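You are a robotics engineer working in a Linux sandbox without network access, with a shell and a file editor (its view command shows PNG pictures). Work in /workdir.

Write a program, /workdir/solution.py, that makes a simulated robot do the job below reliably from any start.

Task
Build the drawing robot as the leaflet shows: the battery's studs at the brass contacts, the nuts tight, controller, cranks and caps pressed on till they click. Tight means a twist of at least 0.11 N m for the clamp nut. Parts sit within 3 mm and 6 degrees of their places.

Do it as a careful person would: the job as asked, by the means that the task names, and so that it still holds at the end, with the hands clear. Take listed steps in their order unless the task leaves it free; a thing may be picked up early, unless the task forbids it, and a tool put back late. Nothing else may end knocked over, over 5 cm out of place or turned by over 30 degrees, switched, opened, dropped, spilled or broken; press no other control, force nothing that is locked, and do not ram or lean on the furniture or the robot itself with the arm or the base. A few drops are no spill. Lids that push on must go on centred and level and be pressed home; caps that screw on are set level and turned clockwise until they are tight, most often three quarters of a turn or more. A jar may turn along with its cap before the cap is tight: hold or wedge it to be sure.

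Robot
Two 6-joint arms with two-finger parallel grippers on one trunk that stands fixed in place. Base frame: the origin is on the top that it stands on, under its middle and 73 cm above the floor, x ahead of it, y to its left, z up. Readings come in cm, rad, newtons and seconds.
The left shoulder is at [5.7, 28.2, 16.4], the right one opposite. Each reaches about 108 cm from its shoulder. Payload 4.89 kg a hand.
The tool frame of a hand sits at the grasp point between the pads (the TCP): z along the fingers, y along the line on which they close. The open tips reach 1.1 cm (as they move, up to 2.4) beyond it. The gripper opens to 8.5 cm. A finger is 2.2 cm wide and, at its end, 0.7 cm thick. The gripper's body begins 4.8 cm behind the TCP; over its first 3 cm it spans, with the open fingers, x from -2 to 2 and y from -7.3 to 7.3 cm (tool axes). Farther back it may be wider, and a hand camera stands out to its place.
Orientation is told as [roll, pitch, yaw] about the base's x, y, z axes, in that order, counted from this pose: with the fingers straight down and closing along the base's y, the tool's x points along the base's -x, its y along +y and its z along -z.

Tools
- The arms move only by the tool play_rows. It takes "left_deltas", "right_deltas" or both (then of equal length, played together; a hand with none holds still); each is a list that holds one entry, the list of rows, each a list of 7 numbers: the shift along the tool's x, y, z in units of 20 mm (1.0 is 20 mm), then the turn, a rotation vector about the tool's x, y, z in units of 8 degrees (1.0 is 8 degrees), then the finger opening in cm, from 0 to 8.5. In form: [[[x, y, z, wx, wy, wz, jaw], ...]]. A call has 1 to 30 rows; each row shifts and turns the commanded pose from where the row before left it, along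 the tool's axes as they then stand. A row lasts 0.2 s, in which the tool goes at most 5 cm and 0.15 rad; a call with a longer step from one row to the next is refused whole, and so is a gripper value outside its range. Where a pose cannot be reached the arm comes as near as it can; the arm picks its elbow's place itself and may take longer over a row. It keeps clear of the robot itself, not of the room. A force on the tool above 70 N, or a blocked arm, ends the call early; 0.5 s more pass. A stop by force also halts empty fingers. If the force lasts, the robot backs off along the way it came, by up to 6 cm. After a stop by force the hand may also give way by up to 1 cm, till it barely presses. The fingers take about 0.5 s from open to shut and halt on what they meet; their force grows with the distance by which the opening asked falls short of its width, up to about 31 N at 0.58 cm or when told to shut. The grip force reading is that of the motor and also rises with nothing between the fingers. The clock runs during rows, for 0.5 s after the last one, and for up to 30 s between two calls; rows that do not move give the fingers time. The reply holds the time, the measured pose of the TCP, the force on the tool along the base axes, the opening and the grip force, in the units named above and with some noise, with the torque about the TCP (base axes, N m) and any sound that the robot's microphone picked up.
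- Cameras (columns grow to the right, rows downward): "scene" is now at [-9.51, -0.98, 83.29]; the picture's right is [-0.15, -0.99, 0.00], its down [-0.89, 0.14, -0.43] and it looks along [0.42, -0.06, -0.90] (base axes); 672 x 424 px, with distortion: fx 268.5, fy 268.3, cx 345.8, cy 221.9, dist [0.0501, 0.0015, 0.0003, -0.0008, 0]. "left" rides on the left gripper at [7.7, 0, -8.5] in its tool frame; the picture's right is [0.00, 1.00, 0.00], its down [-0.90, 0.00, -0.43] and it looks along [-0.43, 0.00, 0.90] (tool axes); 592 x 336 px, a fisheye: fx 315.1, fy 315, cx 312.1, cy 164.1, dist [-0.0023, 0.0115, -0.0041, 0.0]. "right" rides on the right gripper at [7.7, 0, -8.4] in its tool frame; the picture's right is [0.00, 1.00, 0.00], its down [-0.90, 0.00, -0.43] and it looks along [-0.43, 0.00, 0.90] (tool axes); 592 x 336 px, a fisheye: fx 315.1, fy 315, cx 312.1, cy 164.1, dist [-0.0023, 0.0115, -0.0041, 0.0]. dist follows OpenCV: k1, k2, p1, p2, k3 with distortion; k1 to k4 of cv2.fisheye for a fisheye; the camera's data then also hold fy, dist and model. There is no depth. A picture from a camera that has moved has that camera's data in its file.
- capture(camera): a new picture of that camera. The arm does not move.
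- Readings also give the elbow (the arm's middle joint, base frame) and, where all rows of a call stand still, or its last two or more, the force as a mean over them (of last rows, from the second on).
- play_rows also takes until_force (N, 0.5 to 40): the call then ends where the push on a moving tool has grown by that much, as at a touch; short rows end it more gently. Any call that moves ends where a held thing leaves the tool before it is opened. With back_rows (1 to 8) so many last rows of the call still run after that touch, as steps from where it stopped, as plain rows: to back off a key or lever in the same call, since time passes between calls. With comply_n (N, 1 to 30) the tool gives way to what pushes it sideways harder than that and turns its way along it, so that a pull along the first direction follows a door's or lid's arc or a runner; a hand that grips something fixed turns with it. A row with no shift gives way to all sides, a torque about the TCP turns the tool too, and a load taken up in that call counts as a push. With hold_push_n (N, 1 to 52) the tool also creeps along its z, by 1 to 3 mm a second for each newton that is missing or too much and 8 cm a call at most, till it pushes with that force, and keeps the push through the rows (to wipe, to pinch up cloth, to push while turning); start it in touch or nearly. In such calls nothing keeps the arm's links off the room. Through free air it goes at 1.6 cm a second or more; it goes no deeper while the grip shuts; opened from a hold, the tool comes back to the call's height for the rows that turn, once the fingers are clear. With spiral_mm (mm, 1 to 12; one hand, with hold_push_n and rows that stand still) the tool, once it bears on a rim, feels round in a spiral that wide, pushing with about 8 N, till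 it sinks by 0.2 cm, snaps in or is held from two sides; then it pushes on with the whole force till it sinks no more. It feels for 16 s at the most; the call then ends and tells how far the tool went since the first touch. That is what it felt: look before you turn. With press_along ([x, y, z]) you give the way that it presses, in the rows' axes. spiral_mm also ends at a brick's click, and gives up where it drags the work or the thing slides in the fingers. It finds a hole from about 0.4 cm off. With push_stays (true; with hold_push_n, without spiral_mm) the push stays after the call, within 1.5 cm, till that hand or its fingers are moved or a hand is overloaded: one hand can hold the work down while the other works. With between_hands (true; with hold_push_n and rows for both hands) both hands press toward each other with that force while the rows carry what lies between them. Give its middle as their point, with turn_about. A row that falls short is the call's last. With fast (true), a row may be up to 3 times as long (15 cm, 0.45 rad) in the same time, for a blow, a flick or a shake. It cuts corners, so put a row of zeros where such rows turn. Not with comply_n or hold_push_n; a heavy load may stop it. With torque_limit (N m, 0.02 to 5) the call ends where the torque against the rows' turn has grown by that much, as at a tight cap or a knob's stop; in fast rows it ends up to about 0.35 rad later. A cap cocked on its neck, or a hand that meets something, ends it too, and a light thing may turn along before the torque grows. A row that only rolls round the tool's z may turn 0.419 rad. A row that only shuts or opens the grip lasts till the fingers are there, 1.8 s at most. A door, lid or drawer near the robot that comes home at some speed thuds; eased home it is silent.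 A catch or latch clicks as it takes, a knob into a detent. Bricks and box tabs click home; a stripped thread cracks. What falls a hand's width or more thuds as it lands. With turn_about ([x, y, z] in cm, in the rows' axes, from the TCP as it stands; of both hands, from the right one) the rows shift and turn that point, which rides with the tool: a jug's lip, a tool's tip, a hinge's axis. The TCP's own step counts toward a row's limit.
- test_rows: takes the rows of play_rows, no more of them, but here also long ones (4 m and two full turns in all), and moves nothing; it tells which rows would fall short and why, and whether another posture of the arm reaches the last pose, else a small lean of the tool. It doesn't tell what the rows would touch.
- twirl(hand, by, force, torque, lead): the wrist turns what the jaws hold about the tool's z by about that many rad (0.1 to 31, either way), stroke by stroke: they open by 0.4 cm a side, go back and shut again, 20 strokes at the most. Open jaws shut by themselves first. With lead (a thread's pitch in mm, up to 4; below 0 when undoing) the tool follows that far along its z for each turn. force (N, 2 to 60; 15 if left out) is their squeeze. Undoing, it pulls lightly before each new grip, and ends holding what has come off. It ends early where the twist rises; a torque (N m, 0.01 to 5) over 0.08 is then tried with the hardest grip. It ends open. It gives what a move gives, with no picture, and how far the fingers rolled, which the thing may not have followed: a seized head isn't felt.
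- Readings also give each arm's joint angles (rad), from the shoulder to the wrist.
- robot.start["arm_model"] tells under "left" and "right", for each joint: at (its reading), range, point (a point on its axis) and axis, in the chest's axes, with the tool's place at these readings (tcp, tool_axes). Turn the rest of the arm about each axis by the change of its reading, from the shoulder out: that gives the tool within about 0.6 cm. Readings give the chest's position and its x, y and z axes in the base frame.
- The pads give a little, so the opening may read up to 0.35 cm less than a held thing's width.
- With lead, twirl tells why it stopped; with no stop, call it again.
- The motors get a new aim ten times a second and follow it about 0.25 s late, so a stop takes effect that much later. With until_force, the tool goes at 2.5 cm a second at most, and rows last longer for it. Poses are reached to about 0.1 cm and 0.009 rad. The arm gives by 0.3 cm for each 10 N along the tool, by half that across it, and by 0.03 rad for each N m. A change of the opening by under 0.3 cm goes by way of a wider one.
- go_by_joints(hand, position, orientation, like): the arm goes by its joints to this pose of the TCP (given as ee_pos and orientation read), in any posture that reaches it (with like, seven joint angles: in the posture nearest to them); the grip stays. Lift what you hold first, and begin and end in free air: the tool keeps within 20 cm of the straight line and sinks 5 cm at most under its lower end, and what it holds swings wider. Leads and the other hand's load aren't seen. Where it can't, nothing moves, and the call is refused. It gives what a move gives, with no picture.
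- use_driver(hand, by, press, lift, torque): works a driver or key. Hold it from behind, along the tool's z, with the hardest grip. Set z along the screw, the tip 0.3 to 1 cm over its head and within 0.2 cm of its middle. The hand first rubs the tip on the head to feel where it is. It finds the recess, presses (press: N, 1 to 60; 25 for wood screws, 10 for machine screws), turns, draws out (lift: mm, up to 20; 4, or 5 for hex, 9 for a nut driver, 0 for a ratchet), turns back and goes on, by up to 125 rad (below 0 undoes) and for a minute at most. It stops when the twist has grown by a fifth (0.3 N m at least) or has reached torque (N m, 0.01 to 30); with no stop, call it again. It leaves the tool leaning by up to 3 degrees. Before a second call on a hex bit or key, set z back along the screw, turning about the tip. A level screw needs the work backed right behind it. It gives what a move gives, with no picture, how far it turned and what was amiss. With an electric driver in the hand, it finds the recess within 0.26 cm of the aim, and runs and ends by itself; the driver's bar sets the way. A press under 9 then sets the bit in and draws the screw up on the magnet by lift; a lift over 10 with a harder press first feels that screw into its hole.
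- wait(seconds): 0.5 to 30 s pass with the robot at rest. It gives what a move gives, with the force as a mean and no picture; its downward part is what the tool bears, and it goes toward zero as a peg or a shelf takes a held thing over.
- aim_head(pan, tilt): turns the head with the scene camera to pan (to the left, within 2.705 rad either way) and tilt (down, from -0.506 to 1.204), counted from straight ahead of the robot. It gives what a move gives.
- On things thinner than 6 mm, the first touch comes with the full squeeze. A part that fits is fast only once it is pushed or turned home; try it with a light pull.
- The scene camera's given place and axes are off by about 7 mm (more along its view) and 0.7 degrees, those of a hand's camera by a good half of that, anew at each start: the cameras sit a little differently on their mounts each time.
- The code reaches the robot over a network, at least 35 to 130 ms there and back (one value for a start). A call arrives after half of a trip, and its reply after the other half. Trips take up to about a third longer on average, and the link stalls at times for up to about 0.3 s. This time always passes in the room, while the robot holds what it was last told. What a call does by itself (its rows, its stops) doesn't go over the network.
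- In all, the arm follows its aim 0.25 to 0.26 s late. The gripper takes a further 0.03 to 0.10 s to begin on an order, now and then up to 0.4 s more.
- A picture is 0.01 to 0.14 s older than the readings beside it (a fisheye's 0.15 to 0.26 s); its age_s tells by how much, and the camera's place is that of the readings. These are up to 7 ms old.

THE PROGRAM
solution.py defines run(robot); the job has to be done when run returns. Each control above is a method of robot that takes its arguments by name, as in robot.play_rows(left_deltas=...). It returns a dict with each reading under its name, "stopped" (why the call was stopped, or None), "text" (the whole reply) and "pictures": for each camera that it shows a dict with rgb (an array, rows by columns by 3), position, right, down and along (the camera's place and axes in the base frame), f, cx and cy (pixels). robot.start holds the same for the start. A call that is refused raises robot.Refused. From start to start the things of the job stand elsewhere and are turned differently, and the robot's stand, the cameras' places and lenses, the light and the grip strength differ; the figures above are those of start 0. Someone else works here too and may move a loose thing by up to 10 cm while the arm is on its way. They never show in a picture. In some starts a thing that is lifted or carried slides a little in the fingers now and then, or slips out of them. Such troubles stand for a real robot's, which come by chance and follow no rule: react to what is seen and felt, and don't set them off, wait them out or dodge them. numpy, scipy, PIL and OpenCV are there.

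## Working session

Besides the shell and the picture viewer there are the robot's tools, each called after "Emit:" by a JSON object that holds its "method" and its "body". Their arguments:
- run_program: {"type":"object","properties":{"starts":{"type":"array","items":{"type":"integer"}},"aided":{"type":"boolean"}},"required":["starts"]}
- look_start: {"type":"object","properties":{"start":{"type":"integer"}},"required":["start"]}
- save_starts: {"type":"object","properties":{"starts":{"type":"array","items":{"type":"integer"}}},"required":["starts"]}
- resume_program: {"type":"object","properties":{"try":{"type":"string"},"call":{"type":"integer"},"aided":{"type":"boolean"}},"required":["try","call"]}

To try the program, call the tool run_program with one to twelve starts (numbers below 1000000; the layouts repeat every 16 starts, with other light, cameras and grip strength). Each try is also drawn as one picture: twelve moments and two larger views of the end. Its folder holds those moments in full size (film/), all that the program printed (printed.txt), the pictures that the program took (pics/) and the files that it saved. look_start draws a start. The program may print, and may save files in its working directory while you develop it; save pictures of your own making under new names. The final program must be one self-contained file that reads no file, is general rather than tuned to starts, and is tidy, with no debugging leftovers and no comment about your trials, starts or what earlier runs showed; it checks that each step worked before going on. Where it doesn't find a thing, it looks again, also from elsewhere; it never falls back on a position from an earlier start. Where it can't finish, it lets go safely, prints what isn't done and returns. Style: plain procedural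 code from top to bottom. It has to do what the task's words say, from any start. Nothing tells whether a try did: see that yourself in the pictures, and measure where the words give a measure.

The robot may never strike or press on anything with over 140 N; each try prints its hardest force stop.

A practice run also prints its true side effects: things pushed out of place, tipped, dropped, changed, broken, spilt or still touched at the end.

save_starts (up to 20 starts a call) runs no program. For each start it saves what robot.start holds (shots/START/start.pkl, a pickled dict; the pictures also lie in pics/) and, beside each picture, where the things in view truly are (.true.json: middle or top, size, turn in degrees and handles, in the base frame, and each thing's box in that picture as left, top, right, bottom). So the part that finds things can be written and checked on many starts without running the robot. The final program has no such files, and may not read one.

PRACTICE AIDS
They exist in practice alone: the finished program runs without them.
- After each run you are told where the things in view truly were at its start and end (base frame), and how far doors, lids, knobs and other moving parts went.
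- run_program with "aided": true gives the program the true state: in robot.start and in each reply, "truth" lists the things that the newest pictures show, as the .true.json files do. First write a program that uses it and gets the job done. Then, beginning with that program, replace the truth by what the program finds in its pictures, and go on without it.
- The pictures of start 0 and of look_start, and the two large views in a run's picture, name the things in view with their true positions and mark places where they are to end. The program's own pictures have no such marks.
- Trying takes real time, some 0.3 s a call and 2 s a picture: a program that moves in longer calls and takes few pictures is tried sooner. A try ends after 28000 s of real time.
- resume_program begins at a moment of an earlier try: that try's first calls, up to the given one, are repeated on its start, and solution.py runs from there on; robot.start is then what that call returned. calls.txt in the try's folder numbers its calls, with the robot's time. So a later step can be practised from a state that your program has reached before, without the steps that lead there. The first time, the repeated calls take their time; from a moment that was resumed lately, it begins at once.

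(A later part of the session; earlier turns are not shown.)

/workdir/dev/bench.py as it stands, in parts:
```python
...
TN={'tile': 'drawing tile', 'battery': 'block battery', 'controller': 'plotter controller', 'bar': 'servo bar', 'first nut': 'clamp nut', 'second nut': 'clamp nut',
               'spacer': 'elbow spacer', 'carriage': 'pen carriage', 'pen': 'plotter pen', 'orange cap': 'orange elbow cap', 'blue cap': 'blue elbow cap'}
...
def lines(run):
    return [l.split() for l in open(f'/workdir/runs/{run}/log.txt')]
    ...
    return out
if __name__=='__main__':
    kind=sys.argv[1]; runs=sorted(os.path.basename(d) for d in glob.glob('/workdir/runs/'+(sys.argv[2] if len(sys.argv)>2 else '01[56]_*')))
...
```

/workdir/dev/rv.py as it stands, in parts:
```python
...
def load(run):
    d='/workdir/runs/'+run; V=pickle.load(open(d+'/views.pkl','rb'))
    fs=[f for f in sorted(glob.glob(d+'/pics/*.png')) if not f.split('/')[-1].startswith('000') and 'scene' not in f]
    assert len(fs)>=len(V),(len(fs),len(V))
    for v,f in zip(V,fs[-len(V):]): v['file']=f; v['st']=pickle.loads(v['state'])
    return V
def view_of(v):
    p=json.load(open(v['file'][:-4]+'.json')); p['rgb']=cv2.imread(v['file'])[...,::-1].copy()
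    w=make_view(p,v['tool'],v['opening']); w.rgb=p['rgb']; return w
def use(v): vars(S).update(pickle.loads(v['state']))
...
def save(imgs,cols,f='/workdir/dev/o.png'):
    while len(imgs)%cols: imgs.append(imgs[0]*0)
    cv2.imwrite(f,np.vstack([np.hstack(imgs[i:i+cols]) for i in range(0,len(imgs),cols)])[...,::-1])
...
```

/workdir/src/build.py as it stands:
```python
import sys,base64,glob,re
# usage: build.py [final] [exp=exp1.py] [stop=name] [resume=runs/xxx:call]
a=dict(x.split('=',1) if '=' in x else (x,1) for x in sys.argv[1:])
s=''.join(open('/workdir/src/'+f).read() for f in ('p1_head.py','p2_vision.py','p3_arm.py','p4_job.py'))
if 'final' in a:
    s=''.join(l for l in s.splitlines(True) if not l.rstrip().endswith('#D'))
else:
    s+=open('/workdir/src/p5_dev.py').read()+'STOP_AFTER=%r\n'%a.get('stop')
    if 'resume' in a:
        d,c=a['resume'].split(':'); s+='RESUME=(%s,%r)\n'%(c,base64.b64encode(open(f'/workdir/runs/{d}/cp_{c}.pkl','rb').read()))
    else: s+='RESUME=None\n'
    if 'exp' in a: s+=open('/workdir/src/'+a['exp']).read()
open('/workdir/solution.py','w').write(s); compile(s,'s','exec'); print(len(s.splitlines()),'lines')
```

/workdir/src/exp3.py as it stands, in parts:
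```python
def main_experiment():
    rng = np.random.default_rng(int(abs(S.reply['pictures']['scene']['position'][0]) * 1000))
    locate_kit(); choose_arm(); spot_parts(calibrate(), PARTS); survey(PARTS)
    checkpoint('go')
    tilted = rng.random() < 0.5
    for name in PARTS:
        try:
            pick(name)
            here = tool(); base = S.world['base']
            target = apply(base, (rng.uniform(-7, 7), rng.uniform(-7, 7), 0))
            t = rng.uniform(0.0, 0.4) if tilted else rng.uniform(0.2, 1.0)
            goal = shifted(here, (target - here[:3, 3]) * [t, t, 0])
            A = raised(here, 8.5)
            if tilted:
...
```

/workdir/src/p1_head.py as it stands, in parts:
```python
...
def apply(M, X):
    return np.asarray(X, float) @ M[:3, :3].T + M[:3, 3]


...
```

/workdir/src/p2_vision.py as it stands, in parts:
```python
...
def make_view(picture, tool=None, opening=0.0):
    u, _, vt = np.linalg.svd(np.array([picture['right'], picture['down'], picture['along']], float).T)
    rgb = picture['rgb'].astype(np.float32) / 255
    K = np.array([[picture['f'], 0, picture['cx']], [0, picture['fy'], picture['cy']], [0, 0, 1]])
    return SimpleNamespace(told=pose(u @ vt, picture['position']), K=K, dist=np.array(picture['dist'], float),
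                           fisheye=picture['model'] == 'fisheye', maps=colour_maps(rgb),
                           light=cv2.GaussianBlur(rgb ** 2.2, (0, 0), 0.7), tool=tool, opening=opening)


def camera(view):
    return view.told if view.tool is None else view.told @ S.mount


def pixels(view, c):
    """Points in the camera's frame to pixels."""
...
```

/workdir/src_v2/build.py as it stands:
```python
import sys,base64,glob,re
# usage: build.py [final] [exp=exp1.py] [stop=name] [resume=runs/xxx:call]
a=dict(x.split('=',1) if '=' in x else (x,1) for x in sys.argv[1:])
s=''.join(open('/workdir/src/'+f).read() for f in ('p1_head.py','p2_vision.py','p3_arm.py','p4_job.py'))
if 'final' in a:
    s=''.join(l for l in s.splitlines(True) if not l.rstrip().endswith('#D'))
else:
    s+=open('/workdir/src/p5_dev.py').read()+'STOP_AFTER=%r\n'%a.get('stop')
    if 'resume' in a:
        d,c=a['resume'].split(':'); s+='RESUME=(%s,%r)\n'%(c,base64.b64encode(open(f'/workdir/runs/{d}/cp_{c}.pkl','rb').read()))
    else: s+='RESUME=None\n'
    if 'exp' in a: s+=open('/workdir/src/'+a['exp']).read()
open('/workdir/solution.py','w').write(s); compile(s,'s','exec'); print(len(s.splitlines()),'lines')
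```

Emit:
{"method": "run_program", "body": {"starts": [0,1,2,3,5,12], "aided": true}}

```text
start 0: the program crashed; ended at 282 s after 233 calls; force stops 0; side effects: none; picture: runs/017_start0/film.png
truly, at the start (base frame, cm): blue servo middle [14.8, -7.1, 3.3], turned 45.0 degrees; blue link middle [4.9, -22.6, 1.4], turned -45.0 degrees; orange servo middle [38.2, 16.3, 3.3], turned 45.0 degrees; orange link middle [53.7, 26.2, 1.4], turned -45.0 degrees; servo bar middle [23.0, -31.5, 1.4], turned 45.0 degrees; elbow spacer middle [53.7, 16.3, 1.4], turned 45.0 degrees; drawing tile middle [52.3, 3.5, 1.5], turned 45.0 degrees; pen carriage middle [58.0, 10.6, 3.9], turned 45.0 degrees; plotter pen middle [62.9, 15.6, 5.6], turned 45.0 degrees; block battery middle [17.0, -26.9, 1.8], turned 135.0 degrees; plotter controller middle [27.2, -20.2, 1.7], turned 45.0 degrees; clamp nut middle [6.7, -13.1, 1.6], turned 45.0 degrees; clamp nut middle [44.2, 24.4, 1.6], turned 45.0 degrees; blue crank middle [19.6, -14.4, 2.3], turned 45.0 degrees; orange crank middle [45.5, 11.5, 2.8], turned 45.0 degrees; blue elbow cap middle [10.3, -18.7, 1.6], turned 45.0 degrees
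truly, at the end (base frame, cm): blue servo middle [18.7, -3.5, 2.4], turned 45.0 degrees; blue link middle [4.9, -22.6, 1.4], turned -45.0 degrees; orange servo middle [37.5, 14.3, 1.9], turned 144.0 degrees; orange link middle [53.7, 26.2, 1.4], turned -45.0 degrees; servo bar middle [18.7, -30.6, 1.8], turned 40.0 degrees; elbow spacer middle [53.7, 16.3, 1.4], turned 45.0 degrees; drawing tile middle [50.7, 5.3, 1.5], turned -153.0 degrees; pen carriage middle [58.0, 10.6, 3.9], turned 45.0 degrees; plotter pen middle [62.9, 15.6, 5.6], turned 45.0 degrees; block battery middle [21.3, -22.9, 1.8], turned -77.0 degrees; plotter controller middle [28.2, -7.7, 2.6], turned -127.0 degrees; clamp nut middle [5.5, -13.0, 1.6], turned 91.0 degrees; clamp nut middle [41.0, 24.8, 2.0], turned 54.0 degrees; blue crank middle [19.6, -14.4, 2.3], turned 45.0 degrees; orange crank middle [45.5, 11.5, 2.8], turned 45.0 degrees; blue elbow cap middle [10.3, -18.7, 1.6], turned 45.0 degrees
Traceback (most recent call last):
  File "solution.py", line 1251, in run
    if 'main_experiment' in globals(): return main_experiment()  #D
                                              ~~~~~~~~~~~~~~~^^
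  File "solution.py", line 1333, in main_experiment
    pick(name)
    ~~~~^^^^^^
  File "solution.py", line 984, in pick
    for M, direct in islice(grasps(name, known), 80):
                     ~~~~~~^^^^^^^^^^^^^^^^^^^^^^^^^
  File "solution.py", line 947, in grasps
    fits = direct and next(placings(name, inv(M) @ P), None) is not None
                      ~~~~^^^^^^^^^^^^^^^^^^^^^^^^^^^^^^^^^^
  File "solution.py", line 896, in placings
    part, (goal, lead), options = PARTS[name], place_of(name), []
                                               ~~~~~~~~^^^^^^
  File "solution.py", line 870, in place_of
    shaft = apply(inv(base) @ S.world[f'{colour} servo'], (0, -1, 4.0))
                              ~~~~~~~^^^^^^^^^^^^^^^^^^^
KeyError: 'orange servo'

start 1: the program crashed; ended at 239 s after 192 calls; force stops 0; side effects: none; picture: runs/017_start1/film.png
truly, at the start (base frame, cm): blue servo middle [42.4, -20.5, 3.3], turned 135.0 degrees; blue link middle [58.0, -30.4, 1.4], turned 45.0 degrees; orange servo middle [19.1, 2.8, 3.3], turned 135.0 degrees; orange link middle [9.2, 18.4, 1.4], turned 45.0 degrees; servo bar middle [66.8, -12.4, 1.4], turned 135.0 degrees; elbow spacer middle [19.1, 18.4, 1.4], turned 135.0 degrees; drawing tile middle [31.8, 17.0, 1.5], turned 135.0 degrees; pen carriage middle [24.7, 22.6, 3.9], turned 135.0 degrees; plotter pen middle [19.8, 27.6, 5.6], turned 135.0 degrees; block battery middle [62.2, -18.4, 1.8], turned -135.0 degrees; plotter controller middle [55.5, -8.1, 1.7], turned 135.0 degrees; clamp nut middle [48.4, -28.6, 1.6], turned 135.0 degrees; clamp nut middle [11.0, 8.8, 1.6], turned 135.0 degrees; blue crank middle [49.8, -15.8, 2.3], turned 135.0 degrees; orange crank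 middle [23.8, 10.2, 2.8], turned 135.0 degrees; blue elbow cap middle [54.1, -25.1, 1.6], turned 135.0 degrees
truly, at the end (base frame, cm): blue servo middle [42.3, -16.2, 1.9], turned -39.0 degrees; blue link middle [58.0, -30.4, 1.4], turned 45.0 degrees; orange servo middle [36.1, -1.0, 4.2], turned 135.0 degrees; orange link middle [9.2, 18.4, 1.4], turned 45.0 degrees; servo bar middle [56.8, -10.4, 2.3], turned 132.0 degrees; elbow spacer middle [19.1, 18.4, 1.4], turned 135.0 degrees; drawing tile middle [35.1, 4.2, 3.7], turned 136.0 degrees; pen carriage middle [24.7, 22.6, 3.9], turned 135.0 degrees; plotter pen middle [19.8, 27.6, 5.6], turned 135.0 degrees; block battery middle [43.2, -1.1, 3.0], turned -137.0 degrees; plotter controller middle [50.3, -7.6, 1.7], turned 132.0 degrees; clamp nut middle [40.1, 6.1, 2.9], turned 141.0 degrees; clamp nut middle [39.4, -3.8, 2.5], turned 135.0 degrees; blue crank middle [49.8, -15.8, 2.3], turned 135.0 degrees; orange crank middle [23.8, 10.2, 2.8], turned 135.0 degrees; blue elbow cap middle [54.1, -25.1, 1.6], turned 135.0 degrees
Traceback (most recent call last):
  File "solution.py", line 1251, in run
    if 'main_experiment' in globals(): return main_experiment()  #D
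                                              ~~~~~~~~~~~~~~~^^
  File "solution.py", line 1333, in main_experiment
    pick(name)
    ~~~~^^^^^^
  File "solution.py", line 984, in pick
    for M, direct in islice(grasps(name, known), 80):
                     ~~~~~~^^^^^^^^^^^^^^^^^^^^^^^^^
  File "solution.py", line 947, in grasps
    fits = direct and next(placings(name, inv(M) @ P), None) is not None
                      ~~~~^^^^^^^^^^^^^^^^^^^^^^^^^^^^^^^^^^
  File "solution.py", line 896, in placings
    part, (goal, lead), options = PARTS[name], place_of(name), []
                                               ~~~~~~~~^^^^^^
  File "solution.py", line 870, in place_of
    shaft = apply(inv(base) @ S.world[f'{colour} servo'], (0, -1, 4.0))
                              ~~~~~~~^^^^^^^^^^^^^^^^^^^
KeyError: 'orange servo'

start 2: the program crashed; ended at 250 s after 208 calls; force stops 0; side effects: none; picture: runs/017_start2/film.png
truly, at the start (base frame, cm): blue servo middle [14.8, -7.1, 3.3], turned 45.0 degrees; blue link middle [4.9, -22.6, 1.4], turned -45.0 degrees; orange servo middle [38.2, 16.3, 3.3], turned 45.0 degrees; orange link middle [53.7, 26.2, 1.4], turned -45.0 degrees; servo bar middle [23.0, -31.5, 1.4], turned 45.0 degrees; elbow spacer middle [53.7, 16.3, 1.4], turned 45.0 degrees; drawing tile middle [52.3, 3.5, 1.5], turned 45.0 degrees; pen carriage middle [58.0, 10.6, 3.9], turned 45.0 degrees; plotter pen middle [62.9, 15.6, 5.6], turned 45.0 degrees; block battery middle [17.0, -26.9, 1.8], turned 135.0 degrees; plotter controller middle [27.2, -20.2, 1.7], turned 45.0 degrees; clamp nut middle [6.7, -13.1, 1.6], turned 45.0 degrees; clamp nut middle [44.2, 24.4, 1.6], turned 45.0 degrees; blue crank middle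 [19.6, -14.4, 2.3], turned 45.0 degrees; orange crank middle [45.5, 11.5, 2.8], turned 45.0 degrees; blue elbow cap middle [10.3, -18.7, 1.6], turned 45.0 degrees
truly, at the end (base frame, cm): blue servo middle [36.6, -5.7, 4.2], turned 45.0 degrees; blue link middle [4.9, -22.6, 1.4], turned -45.0 degrees; orange servo middle [30.5, 0.4, 4.2], turned 46.0 degrees; orange link middle [53.7, 26.2, 1.4], turned -45.0 degrees; servo bar middle [25.9, -10.5, 2.4], turned 28.0 degrees; elbow spacer middle [53.7, 16.3, 1.4], turned 45.0 degrees; drawing tile middle [48.9, 3.7, 1.5], turned -133.0 degrees; pen carriage middle [58.0, 10.6, 3.9], turned 45.0 degrees; plotter pen middle [62.9, 15.6, 5.6], turned 45.0 degrees; block battery middle [26.1, -7.0, 2.7], turned 140.0 degrees; plotter controller middle [30.9, -12.7, 2.6], turned 46.0 degrees; clamp nut middle [25.0, -3.7, 2.9], turned 135.0 degrees; clamp nut middle [40.6, 11.5, 1.6], turned 17.0 degrees; blue crank middle [19.6, -14.4, 2.3], turned 45.0 degrees; orange crank middle [45.7, 11.5, 2.8], turned 46.0 degrees; blue elbow cap middle [10.3, -18.7, 1.6], turned 45.0 degrees
Traceback (most recent call last):
  File "solution.py", line 1251, in run
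    if 'main_experiment' in globals(): return main_experiment()  #D
                                              ~~~~~~~~~~~~~~~^^
  File "solution.py", line 1333, in main_experiment
    pick(name)
    ~~~~^^^^^^
  File "solution.py", line 984, in pick
    for M, direct in islice(grasps(name, known), 80):
                     ~~~~~~^^^^^^^^^^^^^^^^^^^^^^^^^
  File "solution.py", line 947, in grasps
    fits = direct and next(placings(name, inv(M) @ P), None) is not None
                      ~~~~^^^^^^^^^^^^^^^^^^^^^^^^^^^^^^^^^^
  File "solution.py", line 896, in placings
    part, (goal, lead), options = PARTS[name], place_of(name), []
                                               ~~~~~~~~^^^^^^
  File "solution.py", line 870, in place_of
    shaft = apply(inv(base) @ S.world[f'{colour} servo'], (0, -1, 4.0))
                              ~~~~~~~^^^^^^^^^^^^^^^^^^^
KeyError: 'orange servo'

start 3: the program crashed; ended at 226 s after 186 calls; force stops 0; side effects: none; picture: runs/017_start3/film.png
truly, at the start (base frame, cm): blue servo middle [21.9, 0.0, 3.3], turned 45.0 degrees; blue link middle [12.0, -15.5, 1.4], turned -45.0 degrees; orange servo middle [45.3, 23.3, 3.3], turned 45.0 degrees; orange link middle [60.8, 33.3, 1.4], turned -45.0 degrees; servo bar middle [30.1, -24.4, 1.4], turned 45.0 degrees; elbow spacer middle [60.8, 23.3, 1.4], turned 45.0 degrees; drawing tile middle [59.4, 10.6, 1.5], turned 45.0 degrees; pen carriage middle [65.1, 17.7, 3.9], turned 45.0 degrees; plotter pen middle [70.0, 22.6, 5.6], turned 45.0 degrees; block battery middle [24.0, -19.8, 1.8], turned 135.0 degrees; plotter controller middle [34.3, -13.1, 1.7], turned 45.0 degrees; clamp nut middle [13.8, -6.0, 1.6], turned 45.0 degrees; clamp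 nut middle [51.3, 31.5, 1.6], turned 45.0 degrees; blue crank middle [26.6, -7.3, 2.3], turned 45.0 degrees; orange crank middle [52.6, 18.6, 2.8], turned 45.0 degrees; blue elbow cap middle [17.3, -11.7, 1.6], turned 45.0 degrees
truly, at the end (base frame, cm): blue servo middle [21.6, 0.5, 1.9], turned -106.0 degrees; blue link middle [12.0, -15.5, 1.4], turned -45.0 degrees; orange servo middle [37.9, 7.2, 3.5], turned 13.0 degrees; orange link middle [60.8, 33.3, 1.4], turned -45.0 degrees; servo bar middle [33.7, -2.4, 2.3], turned 45.0 degrees; elbow spacer middle [60.8, 23.3, 1.4], turned 45.0 degrees; drawing tile middle [50.9, 5.0, 3.1], turned 45.0 degrees; pen carriage middle [65.1, 17.7, 3.9], turned 45.0 degrees; plotter pen middle [70.0, 22.6, 5.6], turned 45.0 degrees; block battery middle [29.2, -14.2, 1.8], turned 131.0 degrees; plotter controller middle [43.3, 2.5, 4.1], turned 43.0 degrees; clamp nut middle [35.2, 3.4, 2.5], turned 44.0 degrees; clamp nut middle [46.6, 19.3, 1.6], turned 45.0 degrees; blue crank middle [26.6, -7.3, 2.3], turned 45.0 degrees; orange crank middle [52.6, 18.6, 2.8], turned 45.0 degrees; blue elbow cap middle [17.3, -11.7, 1.6], turned 45.0 degrees
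Traceback (most recent call last):
  File "solution.py", line 1251, in run
    if 'main_experiment' in globals(): return main_experiment()  #D
                                              ~~~~~~~~~~~~~~~^^
  File "solution.py", line 1333, in main_experiment
    pick(name)
    ~~~~^^^^^^
  File "solution.py", line 984, in pick
    for M, direct in islice(grasps(name, known), 80):
                     ~~~~~~^^^^^^^^^^^^^^^^^^^^^^^^^
  File "solution.py", line 947, in grasps
    fits = direct and next(placings(name, inv(M) @ P), None) is not None
                      ~~~~^^^^^^^^^^^^^^^^^^^^^^^^^^^^^^^^^^
  File "solution.py", line 896, in placings
    part, (goal, lead), options = PARTS[name], place_of(name), []
                                               ~~~~~~~~^^^^^^
  File "solution.py", line 870, in place_of
    shaft = apply(inv(base) @ S.world[f'{colour} servo'], (0, -1, 4.0))
                              ~~~~~~~^^^^^^^^^^^^^^^^^^^
KeyError: 'orange servo'

start 5: the program crashed; ended at 253 s after 221 calls; force stops 0; side effects: none; picture: runs/017_start5/film.png
truly, at the start (base frame, cm): blue servo middle [14.8, -7.1, 3.3], turned 45.0 degrees; blue link middle [4.9, -22.6, 1.4], turned -45.0 degrees; orange servo middle [38.2, 16.3, 3.3], turned 45.0 degrees; orange link middle [53.7, 26.2, 1.4], turned -45.0 degrees; servo bar middle [23.0, -31.5, 1.4], turned 45.0 degrees; elbow spacer middle [53.7, 16.3, 1.4], turned 45.0 degrees; drawing tile middle [52.3, 3.5, 1.5], turned 45.0 degrees; pen carriage middle [58.0, 10.6, 3.9], turned 45.0 degrees; plotter pen middle [62.9, 15.6, 5.6], turned 45.0 degrees; block battery middle [17.0, -26.9, 1.8], turned 135.0 degrees; plotter controller middle [27.2, -20.2, 1.7], turned 45.0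 degrees; clamp nut middle [6.7, -13.1, 1.6], turned 45.0 degrees; clamp nut middle [44.2, 24.4, 1.6], turned 45.0 degrees; blue crank middle [19.6, -14.4, 2.3], turned 45.0 degrees; orange crank middle [45.5, 11.5, 2.8], turned 45.0 degrees; blue elbow cap middle [10.3, -18.7, 1.6], turned 45.0 degrees
truly, at the end (base frame, cm): blue servo middle [11.8, -6.3, 3.3], turned 66.0 degrees; blue link middle [4.9, -22.6, 1.4], turned -45.0 degrees; orange servo middle [34.8, 8.6, 4.3], turned 23.0 degrees; orange link middle [53.7, 26.2, 1.4], turned -45.0 degrees; servo bar middle [20.9, -28.1, 1.4], turned 83.0 degrees; elbow spacer middle [53.7, 16.3, 1.4], turned 45.0 degrees; drawing tile middle [42.3, 6.4, 2.0], turned 96.0 degrees; pen carriage middle [58.0, 10.6, 3.9], turned 45.0 degrees; plotter pen middle [62.9, 15.6, 5.6], turned 45.0 degrees; block battery middle [19.5, -21.5, 2.2], turned -152.0 degrees; plotter controller middle [25.3, -23.2, 1.6], turned 170.0 degrees; clamp nut middle [11.0, -10.4, 1.6], turned 23.0 degrees; clamp nut middle [42.4, 25.3, 1.6], turned 46.0 degrees; blue crank middle [19.6, -14.4, 2.3], turned 45.0 degrees; orange crank middle [45.5, 11.5, 2.8], turned 45.0 degrees; blue elbow cap middle [10.3, -18.7, 1.6], turned 45.0 degrees
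Traceback (most recent call last):
  File "solution.py", line 1251, in run
    if 'main_experiment' in globals(): return main_experiment()  #D
                                              ~~~~~~~~~~~~~~~^^
  File "solution.py", line 1333, in main_experiment
    pick(name)
    ~~~~^^^^^^
  File "solution.py", line 984, in pick
    for M, direct in islice(grasps(name, known), 80):
                     ~~~~~~^^^^^^^^^^^^^^^^^^^^^^^^^
  File "solution.py", line 947, in grasps
    fits = direct and next(placings(name, inv(M) @ P), None) is not None
                      ~~~~^^^^^^^^^^^^^^^^^^^^^^^^^^^^^^^^^^
  File "solution.py", line 896, in placings
    part, (goal, lead), options = PARTS[name], place_of(name), []
                                               ~~~~~~~~^^^^^^
  File "solution.py", line 870, in place_of
    shaft = apply(inv(base) @ S.world[f'{colour} servo'], (0, -1, 4.0))
                              ~~~~~~~^^^^^^^^^^^^^^^^^^^
KeyError: 'orange servo'

start 12: the program crashed; ended at 245 s after 205 calls; force stops 0; side effects: dr nut orange on the floor; picture: runs/017_start12/film.png
truly, at the start (base frame, cm): blue servo middle [14.8, -7.1, 3.3], turned 45.0 degrees; blue link middle [4.9, -22.6, 1.4], turned -45.0 degrees; orange servo middle [38.2, 16.3, 3.3], turned 45.0 degrees; orange link middle [53.7, 26.2, 1.4], turned -45.0 degrees; servo bar middle [23.0, -31.5, 1.4], turned 45.0 degrees; elbow spacer middle [53.7, 16.3, 1.4], turned 45.0 degrees; drawing tile middle [52.3, 3.5, 1.5], turned 45.0 degrees; pen carriage middle [58.0, 10.6, 3.9], turned 45.0 degrees; plotter pen middle [62.9, 15.6, 5.6], turned 45.0 degrees; block battery middle [17.0, -26.9, 1.8], turned 135.0 degrees; plotter controller middle [27.2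, -20.2, 1.7], turned 45.0 degrees; clamp nut middle [6.7, -13.1, 1.6], turned 45.0 degrees; clamp nut middle [44.2, 24.4, 1.6], turned 45.0 degrees; blue crank middle [19.6, -14.4, 2.3], turned 45.0 degrees; orange crank middle [45.5, 11.5, 2.8], turned 45.0 degrees; blue elbow cap middle [10.3, -18.7, 1.6], turned 45.0 degrees
truly, at the end (base frame, cm): blue servo middle [14.5, -9.5, 1.9], turned -171.0 degrees; blue link middle [4.9, -22.6, 1.4], turned -45.0 degrees; orange servo middle [40.7, 18.9, 1.9], turned -138.0 degrees; orange link middle [53.7, 26.2, 1.4], turned -45.0 degrees; servo bar middle [20.6, -30.1, 1.8], turned 42.0 degrees; elbow spacer middle [53.7, 16.3, 1.4], turned 45.0 degrees; drawing tile middle [59.1, 3.7, 1.5], turned 64.0 degrees; pen carriage middle [58.0, 10.6, 3.9], turned 45.0 degrees; plotter pen middle [62.9, 15.6, 5.6], turned 45.0 degrees; block battery middle [15.5, -17.3, 2.3], turned -121.0 degrees; plotter controller middle [28.2, -23.0, 1.7], turned 22.0 degrees; clamp nut middle [4.3, -4.3, 0.7], turned 82.0 degrees; clamp nut middle [117.8, 133.2, -71.9], turned -140.0 degrees; blue crank middle [19.7, -14.4, 2.3], turned 46.0 degrees; orange crank middle [45.5, 11.5, 2.8], turned 45.0 degrees; blue elbow cap middle [10.3, -18.7, 1.6], turned 45.0 degrees
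Traceback (most recent call last):
  File "solution.py", line 1251, in run
    if 'main_experiment' in globals(): return main_experiment()  #D
                                              ~~~~~~~~~~~~~~~^^
  File "solution.py", line 1333, in main_experiment
    pick(name)
    ~~~~^^^^^^
  File "solution.py", line 984, in pick
    for M, direct in islice(grasps(name, known), 80):
                     ~~~~~~^^^^^^^^^^^^^^^^^^^^^^^^^
  File "solution.py", line 947, in grasps
    fits = direct and next(placings(name, inv(M) @ P), None) is not None
                      ~~~~^^^^^^^^^^^^^^^^^^^^^^^^^^^^^^^^^^
  File "solution.py", line 896, in placings
    part, (goal, lead), options = PARTS[name], place_of(name), []
                                               ~~~~~~~~^^^^^^
  File "solution.py", line 870, in place_of
    shaft = apply(inv(base) @ S.world[f'{colour} servo'], (0, -1, 4.0))
                              ~~~~~~~^^^^^^^^^^^^^^^^^^^
KeyError: 'orange servo'
```

```bash
cd /workdir/src; sed -i 's/    for name in PARTS:/    globals()["placings"] = lambda name, G: iter([np.eye(4)])\n    for name in list(PARTS)[8:]:/' exp3.py; python3 build.py exp=exp3.py; grep -h DROP ../runs/017_*/log.txt | cut -d' ' -f4- | tr -s ' ' | sort -k1,2 | awk '{printf "%s; ", $0} END{print ""}' | sed 's/natural/N/g; s/tilted/T/g'
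```

```text
1367 lines
bar N [-11.1 -1.1 0.6] tilt 179; bar N [-19.4 -8.4 0.5] tilt 8; bar N [-9.9 -1. 0.5] tilt 7; bar T [-27. -10.3 -0.4] tilt 0; bar T [-28.7 -11.3 0. ] tilt 90; bar T [-30.3 -10.4 0. ] tilt 90; battery N [-21.4 -6.2 0. ] tilt 0; battery N [-3.3 -5.3 1.2] tilt 10; battery N [-8.5 0.9 0.9] tilt 0; battery T [-23. -6.7 0. ] tilt 180; battery T [-23.4 -4.6 0.4] tilt 90; battery T [-23.4 1.3 0.5] tilt 163; blue servo N [-0.1 -5.3 2.4] tilt 0; blue servo N [-11.4 6.4 0.6] tilt 102; blue servo N [-13.3 6. 0.1] tilt 90; blue servo T [-11.2 8.8 0.6] tilt 89; blue servo T [-18.1 11.6 1.5] tilt 0; blue servo T [-18.5 7.6 0.1] tilt 90; controller N [ 0.4 -4.4 2.3] tilt 90; controller N [-12.9 -5.7 -0.1] tilt 0; controller N [-9. -6.1 0.8] tilt 0; controller T [-18.3 -11.7 -0.1] tilt 0; controller T [-20.5 -9.8 -0.2] tilt 172; controller T [-7.5 -0.8 0.8] tilt 0; first nut N [-2.5 -0.7 0.7] tilt 0; first nut N [14.6 5.2 -0.2] tilt 0; first nut N [14.9 4. -0.2] tilt 0; first nut T [-26.6 10.5 -0.2] tilt 0; first nut T [24.6 13. 0.2] tilt 90; first nut T [25.9 12.5 -0.2] tilt 0; orange servo N [ 1.8 -0.3 2.4] tilt 0; orange servo N [-0.1 3.3 2.4] tilt 0; orange servo N [-0.2 2.7 1.7] tilt 87; orange servo T [14.7 8.1 0.1] tilt 90; orange servo T [20.1 9.2 0.1] tilt 90; orange servo T [8.7 6. 2.5] tilt 76; second nut N [ 4. -8.2 1.1] tilt 90; second nut N [-4.7 2. 0.7] tilt 0; second nut N [-6.9 4.3 1.1] tilt 90; second nut T [-21.6 9.3 -0.2] tilt 0; second nut T [-22.1 18.5 -1.1] tilt 180; second nut T [-27.2 11.4 -0.2] tilt 0; tile N [ 6.2 -3.3 1.9] tilt 12; tile N [ 7.5 -8. 1.3] tilt 0; tile N [15.2 -7.4 -0.3] tilt 180; tile T [ 22.4 -14.6 -0.3] tilt 0; tile T [12.5 -0.9 0.2] tilt 8; tile T [17.7 -7.6 -0.3] tilt 180; 
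```

Emit:
{"method": "run_program", "body": {"starts": [0,1,2,3,5], "aided": true}}

```text
start 0: the program ran to its end; ended at 282 s after 259 calls; force stops 0; side effects: none; picture: runs/018_start0/film.png
truly, at the start (base frame, cm): blue servo middle [14.8, -7.1, 3.3], turned 45.0 degrees; blue link middle [4.9, -22.6, 1.4], turned -45.0 degrees; orange servo middle [38.2, 16.3, 3.3], turned 45.0 degrees; orange link middle [53.7, 26.2, 1.4], turned -45.0 degrees; servo bar middle [23.0, -31.5, 1.4], turned 45.0 degrees; elbow spacer middle [53.7, 16.3, 1.4], turned 45.0 degrees; drawing tile middle [52.3, 3.5, 1.5], turned 45.0 degrees; pen carriage middle [58.0, 10.6, 3.9], turned 45.0 degrees; plotter pen middle [62.9, 15.6, 5.6], turned 45.0 degrees; block battery middle [17.0, -26.9, 1.8], turned 135.0 degrees; plotter controller middle [27.2, -20.2, 1.7], turned 45.0 degrees; clamp nut middle [6.7, -13.1, 1.6], turned 45.0 degrees; clamp nut middle [44.2, 24.4, 1.6], turned 45.0 degrees; blue crank middle [19.6, -14.4, 2.3], turned 45.0 degrees; orange crank middle [45.5, 11.5, 2.8], turned 45.0 degrees; blue elbow cap middle [10.3, -18.7, 1.6], turned 45.0 degrees
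truly, at the end (base frame, cm): blue servo middle [14.8, -7.1, 3.3], turned 45.0 degrees; blue link middle [4.9, -15.6, 1.4], turned -55.0 degrees; orange servo middle [38.2, 16.3, 3.3], turned 45.0 degrees; orange link middle [57.5, 22.2, 1.4], turned -43.0 degrees; servo bar middle [23.0, -31.5, 1.4], turned 45.0 degrees; elbow spacer middle [55.0, 11.2, 1.7], turned -52.0 degrees; drawing tile middle [52.3, 3.5, 1.5], turned 45.0 degrees; pen carriage middle [50.7, 10.5, 2.3], turned -101.0 degrees; plotter pen middle [59.2, 11.3, 1.4], turned 74.0 degrees; block battery middle [17.0, -26.9, 1.8], turned 135.0 degrees; plotter controller middle [27.2, -20.2, 1.7], turned 45.0 degrees; clamp nut middle [6.7, -13.1, 1.6], turned 45.0 degrees; clamp nut middle [44.2, 24.4, 1.6], turned 45.0 degrees; blue crank middle [16.5, -12.3, 1.7], turned 63.0 degrees; orange crank middle [40.6, 13.0, 2.8], turned 69.0 degrees; blue elbow cap middle [11.9, -18.1, 1.7], turned 127.0 degrees

start 1: the program ran to its end; ended at 255 s after 213 calls; force stops 0; side effects: none; picture: runs/018_start1/film.png
truly, at the start (base frame, cm): blue servo middle [42.4, -20.5, 3.3], turned 135.0 degrees; blue link middle [58.0, -30.4, 1.4], turned 45.0 degrees; orange servo middle [19.1, 2.8, 3.3], turned 135.0 degrees; orange link middle [9.2, 18.4, 1.4], turned 45.0 degrees; servo bar middle [66.8, -12.4, 1.4], turned 135.0 degrees; elbow spacer middle [19.1, 18.4, 1.4], turned 135.0 degrees; drawing tile middle [31.8, 17.0, 1.5], turned 135.0 degrees; pen carriage middle [24.7, 22.6, 3.9], turned 135.0 degrees; plotter pen middle [19.8, 27.6, 5.6], turned 135.0 degrees; block battery middle [62.2, -18.4, 1.8], turned -135.0 degrees; plotter controller middle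 [55.5, -8.1, 1.7], turned 135.0 degrees; clamp nut middle [48.4, -28.6, 1.6], turned 135.0 degrees; clamp nut middle [11.0, 8.8, 1.6], turned 135.0 degrees; blue crank middle [49.8, -15.8, 2.3], turned 135.0 degrees; orange crank middle [23.8, 10.2, 2.8], turned 135.0 degrees; blue elbow cap middle [54.1, -25.1, 1.6], turned 135.0 degrees
truly, at the end (base frame, cm): blue servo middle [42.4, -20.5, 3.3], turned 135.0 degrees; blue link middle [47.6, -18.8, 1.4], turned 45.0 degrees; orange servo middle [19.1, 2.8, 3.3], turned 135.0 degrees; orange link middle [16.7, 10.8, 1.4], turned 45.0 degrees; servo bar middle [66.8, -12.4, 1.4], turned 135.0 degrees; elbow spacer middle [27.1, 11.2, 1.4], turned 136.0 degrees; pen carriage middle [41.4, 5.5, 3.4], turned 21.0 degrees; plotter pen middle [44.8, -12.1, 2.0], turned 17.0 degrees; block battery middle [62.2, -18.4, 1.8], turned -135.0 degrees; plotter controller middle [55.5, -8.1, 1.7], turned 135.0 degrees; clamp nut middle [48.4, -28.6, 1.6], turned 135.0 degrees; clamp nut middle [11.0, 8.8, 1.6], turned 135.0 degrees; blue crank middle [40.0, -1.5, 3.6], turned 124.0 degrees; orange crank middle [32.5, 1.9, 3.7], turned 135.0 degrees; blue elbow cap middle [48.2, -20.5, 1.6], turned 135.0 degrees; orange elbow cap middle [34.6, 3.6, 3.9], turned 136.0 degrees

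start 2: the program ran to its end; ended at 278 s after 251 calls; force stops 0; side effects: none; picture: runs/018_start2/film.png
truly, at the start (base frame, cm): blue servo middle [14.8, -7.1, 3.3], turned 45.0 degrees; blue link middle [4.9, -22.6, 1.4], turned -45.0 degrees; orange servo middle [38.2, 16.3, 3.3], turned 45.0 degrees; orange link middle [53.7, 26.2, 1.4], turned -45.0 degrees; servo bar middle [23.0, -31.5, 1.4], turned 45.0 degrees; elbow spacer middle [53.7, 16.3, 1.4], turned 45.0 degrees; drawing tile middle [52.3, 3.5, 1.5], turned 45.0 degrees; pen carriage middle [58.0, 10.6, 3.9], turned 45.0 degrees; plotter pen middle [62.9, 15.6, 5.6], turned 45.0 degrees; block battery middle [17.0, -26.9, 1.8], turned 135.0 degrees; plotter controller middle [27.2, -20.2, 1.7], turned 45.0 degrees; clamp nut middle [6.7, -13.1, 1.6], turned 45.0 degrees; clamp nut middle [44.2, 24.4, 1.6], turned 45.0 degrees; blue crank middle [19.6, -14.4, 2.3], turned 45.0 degrees; orange crank middle [45.5, 11.5, 2.8], turned 45.0 degrees; blue elbow cap middle [10.3, -18.7, 1.6], turned 45.0 degrees
truly, at the end (base frame, cm): blue servo middle [14.8, -7.1, 3.3], turned 45.0 degrees; blue link middle [35.8, -5.2, 2.7], turned -39.0 degrees; orange servo middle [38.2, 16.3, 3.3], turned 45.0 degrees; orange link middle [34.8, 2.9, 3.4], turned -45.0 degrees; servo bar middle [23.0, -31.5, 1.4], turned 45.0 degrees; elbow spacer middle [44.7, 5.9, 1.4], turned 45.0 degrees; drawing tile middle [52.3, 3.5, 1.5], turned 45.0 degrees; pen carriage middle [32.7, 0.6, 4.8], turned 45.0 degrees; plotter pen middle [46.4, 6.0, 2.2], turned -41.0 degrees; block battery middle [17.0, -26.9, 1.8], turned 135.0 degrees; plotter controller middle [27.2, -20.2,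 1.7], turned 45.0 degrees; clamp nut middle [6.7, -13.1, 1.6], turned 45.0 degrees; clamp nut middle [44.2, 24.4, 1.6], turned 45.0 degrees; blue crank middle [27.3, -3.3, 3.2], turned -34.0 degrees; orange crank middle [43.9, 3.0, 3.7], turned 43.0 degrees; blue elbow cap middle [29.9, -5.7, 2.5], turned 45.0 degrees

start 3: the program ran to its end; ended at 271 s after 225 calls; force stops 0; side effects: none; picture: runs/018_start3/film.png
truly, at the start (base frame, cm): blue servo middle [21.9, 0.0, 3.3], turned 45.0 degrees; blue link middle [12.0, -15.5, 1.4], turned -45.0 degrees; orange servo middle [45.3, 23.3, 3.3], turned 45.0 degrees; orange link middle [60.8, 33.3, 1.4], turned -45.0 degrees; servo bar middle [30.1, -24.4, 1.4], turned 45.0 degrees; elbow spacer middle [60.8, 23.3, 1.4], turned 45.0 degrees; drawing tile middle [59.4, 10.6, 1.5], turned 45.0 degrees; pen carriage middle [65.1, 17.7, 3.9], turned 45.0 degrees; plotter pen middle [70.0, 22.6, 5.6], turned 45.0 degrees; block battery middle [24.0, -19.8, 1.8], turned 135.0 degrees; plotter controller middle [34.3, -13.1, 1.7], turned 45.0 degrees; clamp nut middle [13.8, -6.0, 1.6], turned 45.0 degrees; clamp nut middle [51.3, 31.5, 1.6], turned 45.0 degrees; blue crank middle [26.6, -7.3, 2.3], turned 45.0 degrees; orange crank middle [52.6, 18.6, 2.8], turned 45.0 degrees; blue elbow cap middle [17.3, -11.7, 1.6], turned 45.0 degrees
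truly, at the end (base frame, cm): blue servo middle [21.9, 0.0, 3.3], turned 45.0 degrees; blue link middle [26.2, 0.1, 1.9], turned -46.0 degrees; orange servo middle [45.3, 23.3, 3.3], turned 45.0 degrees; orange link middle [38.8, 6.9, 2.5], turned -39.0 degrees; servo bar middle [30.1, -24.4, 1.4], turned 45.0 degrees; elbow spacer middle [35.0, 0.1, 2.3], turned 37.0 degrees; drawing tile middle [59.4, 10.6, 1.5], turned 45.0 degrees; pen carriage middle [47.5, 2.7, 3.4], turned 87.0 degrees; plotter pen middle [54.9, 17.1, 1.4], turned 96.0 degrees; block battery middle [24.0, -19.8, 1.8], turned 135.0 degrees; plotter controller middle [34.3, -13.1, 1.7], turned 45.0 degrees; clamp nut middle [13.8, -6.0, 1.6], turned 45.0 degrees; clamp nut middle [51.3, 31.5, 1.6], turned 45.0 degrees; blue crank middle [30.9, -5.2, 2.3], turned 45.0 degrees; orange crank middle [52.9, 6.3, 3.9], turned 79.0 degrees; blue elbow cap middle [35.3, -2.8, 2.5], turned 45.0 degrees

start 5: the program ran to its end; ended at 284 s after 262 calls; force stops 0; side effects: none; picture: runs/018_start5/film.png
truly, at the start (base frame, cm): blue servo middle [14.8, -7.1, 3.3], turned 45.0 degrees; blue link middle [4.9, -22.6, 1.4], turned -45.0 degrees; orange servo middle [38.2, 16.3, 3.3], turned 45.0 degrees; orange link middle [53.7, 26.2, 1.4], turned -45.0 degrees; servo bar middle [23.0, -31.5, 1.4], turned 45.0 degrees; elbow spacer middle [53.7, 16.3, 1.4], turned 45.0 degrees; drawing tile middle [52.3, 3.5, 1.5], turned 45.0 degrees; pen carriage middle [58.0, 10.6, 3.9], turned 45.0 degrees; plotter pen middle [62.9, 15.6, 5.6], turned 45.0 degrees; block battery middle [17.0, -26.9, 1.8], turned 135.0 degrees; plotter controller middle [27.2, -20.2, 1.7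], turned 45.0 degrees; clamp nut middle [6.7, -13.1, 1.6], turned 45.0 degrees; clamp nut middle [44.2, 24.4, 1.6], turned 45.0 degrees; blue crank middle [19.6, -14.4, 2.3], turned 45.0 degrees; orange crank middle [45.5, 11.5, 2.8], turned 45.0 degrees; blue elbow cap middle [10.3, -18.7, 1.6], turned 45.0 degrees
truly, at the end (base frame, cm): blue servo middle [14.8, -7.1, 3.3], turned 45.0 degrees; blue link middle [2.8, -19.7, 1.4], turned -55.0 degrees; orange servo middle [38.2, 16.3, 3.3], turned 45.0 degrees; orange link middle [41.0, 21.8, 1.4], turned -44.0 degrees; servo bar middle [23.0, -31.5, 1.4], turned 45.0 degrees; elbow spacer middle [54.6, 12.5, 1.4], turned 22.0 degrees; drawing tile middle [52.3, 3.5, 1.5], turned 45.0 degrees; pen carriage middle [50.2, 5.7, 3.3], turned 48.0 degrees; plotter pen middle [60.9, 13.3, 1.4], turned 83.0 degrees; block battery middle [17.0, -26.9, 1.8], turned 135.0 degrees; plotter controller middle [27.2, -20.2, 1.7], turned 45.0 degrees; clamp nut middle [6.7, -13.1, 1.6], turned 45.0 degrees; clamp nut middle [44.2, 24.4, 1.6], turned 45.0 degrees; blue crank middle [17.9, -9.8, 2.3], turned 28.0 degrees; orange crank middle [37.8, 2.7, 2.8], turned 3.0 degrees; blue elbow cap middle [19.3, -11.2, 1.6], turned 68.0 degrees
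```

```bash
cd /workdir/dev; grep -h "DROP\|skip" ../runs/018_*/log.txt | cut -d' ' -f4- | tr -s ' ' | sort -k1,2 | awk '{printf "%s; ", $0} END{print ""}' | sed 's/natural/N/g; s/tilted/T/g'; cat > drops.py <<'EOF'
from rv import *
from bench import TN,tgap,lines
def cases():
    out=[]
    for run in sorted(os.path.basename(d) for d in glob.glob('/workdir/runs/01[78]_*')):
        V=load(run); byc={v['call']:v for v in V}; cur=None
        for l in lines(run):
            if l[2]=='DROP' and 'tilt' in l:
                k=[i for i,x in enumerate(l) if x in('natural','tilted')][0]
                cur=dict(run=run,name=' '.join(l[3:k]),kind=l[k],tilt=int(l[-1]),far=byc[int(l[0])],near=[],call=int(l[0])); out.append(cur)
            if l[2]=='VIEW' and cur and ' '.join(l[3:])==cur['name']: cur['near'].append(byc[int(l[0])])
    for c in out:
        v=c['near'][0] if c['near'] else c['far']; use(v); cam=json.load(open(v['file'][:-4]+'.json')); aim=np.array(cam['position'])+19*np.array(cam['along'])
        ts=[t for t in v['truth'] if t['name']==TN.get(c['name'],c['name'])]
        c['t']=min(ts,key=lambda t:norm(aim-t['centre'])) if ts else None
    return [c for c in out if c['t']]
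if __name__=='__main__':
    imgs=[]
    for c in cases():
        if c['tilt']<60 or (len(sys.argv)>1 and c['name'].split()[-1] not in sys.argv[1:]): continue
        for v in (c['near']+[c['far']]*3)[:2]:
            use(v); w=view_of(v); uv=pixels(w,apply(inv(camera(w)),c['t']['centre']))
            im=cv2.resize(cv2.getRectSubPix(w.rgb,(130,110),tuple(map(float,uv))),None,fx=1.5,fy=1.5,interpolation=cv2.INTER_CUBIC); cv2.putText(im,'%s %d'%(c['name'],c['tilt']),(2,12),0,0.45,(255,255,0)); imgs.append(im)
    save(imgs,8)
EOF
python3 drops.py
```

```text
blue cap N [-20.6 4.8 -0.2] tilt 0; blue cap N [-4.9 -0.6 0.7] tilt 0; blue cap N [-9. -2.4 0.7] tilt 0; blue cap T [-16.2 2.9 -0.2] tilt 0; blue cap T [-26.3 3.4 -0.1] tilt 86; blue crank N [-1.3 -2.8 1.8] tilt 0; blue crank N [-13.8 -1. 0.5] tilt 0; blue crank N [-5. 3. 1.4] tilt 0; blue crank T [-16.2 4.9 0.5] tilt 0; blue crank T [-18.9 4.2 -0.1] tilt 90; blue link N [-0.3 -4.4 0.9] tilt 1; blue link N [-13.4 6. 0.1] tilt 5; blue link N [-18.9 4. -0.4] tilt 0; blue link T [-29.2 9.6 -0.4] tilt 0; blue link T [-33.9 8.6 -0.4] tilt 0; carriage N [ 2.7 -8.7 1.6] tilt 92; carriage N [ 3.2 -7.1 1.6] tilt 92; carriage N [1.6 1.9 3. ] tilt 0; carriage T [17.5 -7. 1.5] tilt 75; carriage T [21.4 -3.9 0.5] tilt 98; orange cap no truth; orange cap no truth; orange cap no truth; orange cap no truth; orange cap no truth; orange crank N [ 9.7 -8.3 2.2] tilt 23; orange crank N [11.2 -4.3 1.9] tilt 16; orange crank N [6.4 0.2 1.9] tilt 0; orange crank T [ 6.7 -0.4 1. ] tilt 87; orange crank T [19.6 -1.7 1. ] tilt 0; orange link N [0.3 1.9 0.7] tilt 178; orange link N [23.8 5.1 -0.4] tilt 0; orange link N [4.7 2. 1.6] tilt 23; orange link T [22.4 10.9 -0.4] tilt 0; orange link T [34.5 -0.5 -0.4] tilt 0; pen N [-12.2 1.3 0.2] tilt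 97; pen N [15.1 -4. 0.4] tilt 77; pen N [18.9 -2.3 -0.4] tilt 90; pen T [27.9 -9.4 -0.4] tilt 90; pen T [30.5 -9.2 -0.4] tilt 90; spacer N [-0.2 -2.6 0.9] tilt 0; spacer N [13.8 -2.8 -0.4] tilt 0; spacer N [16.8 -2.5 -0.4] tilt 0; spacer T [24.9 -6.5 -0.1] tilt 90; spacer T [25.5 -5.1 -0.4] tilt 0; 
```

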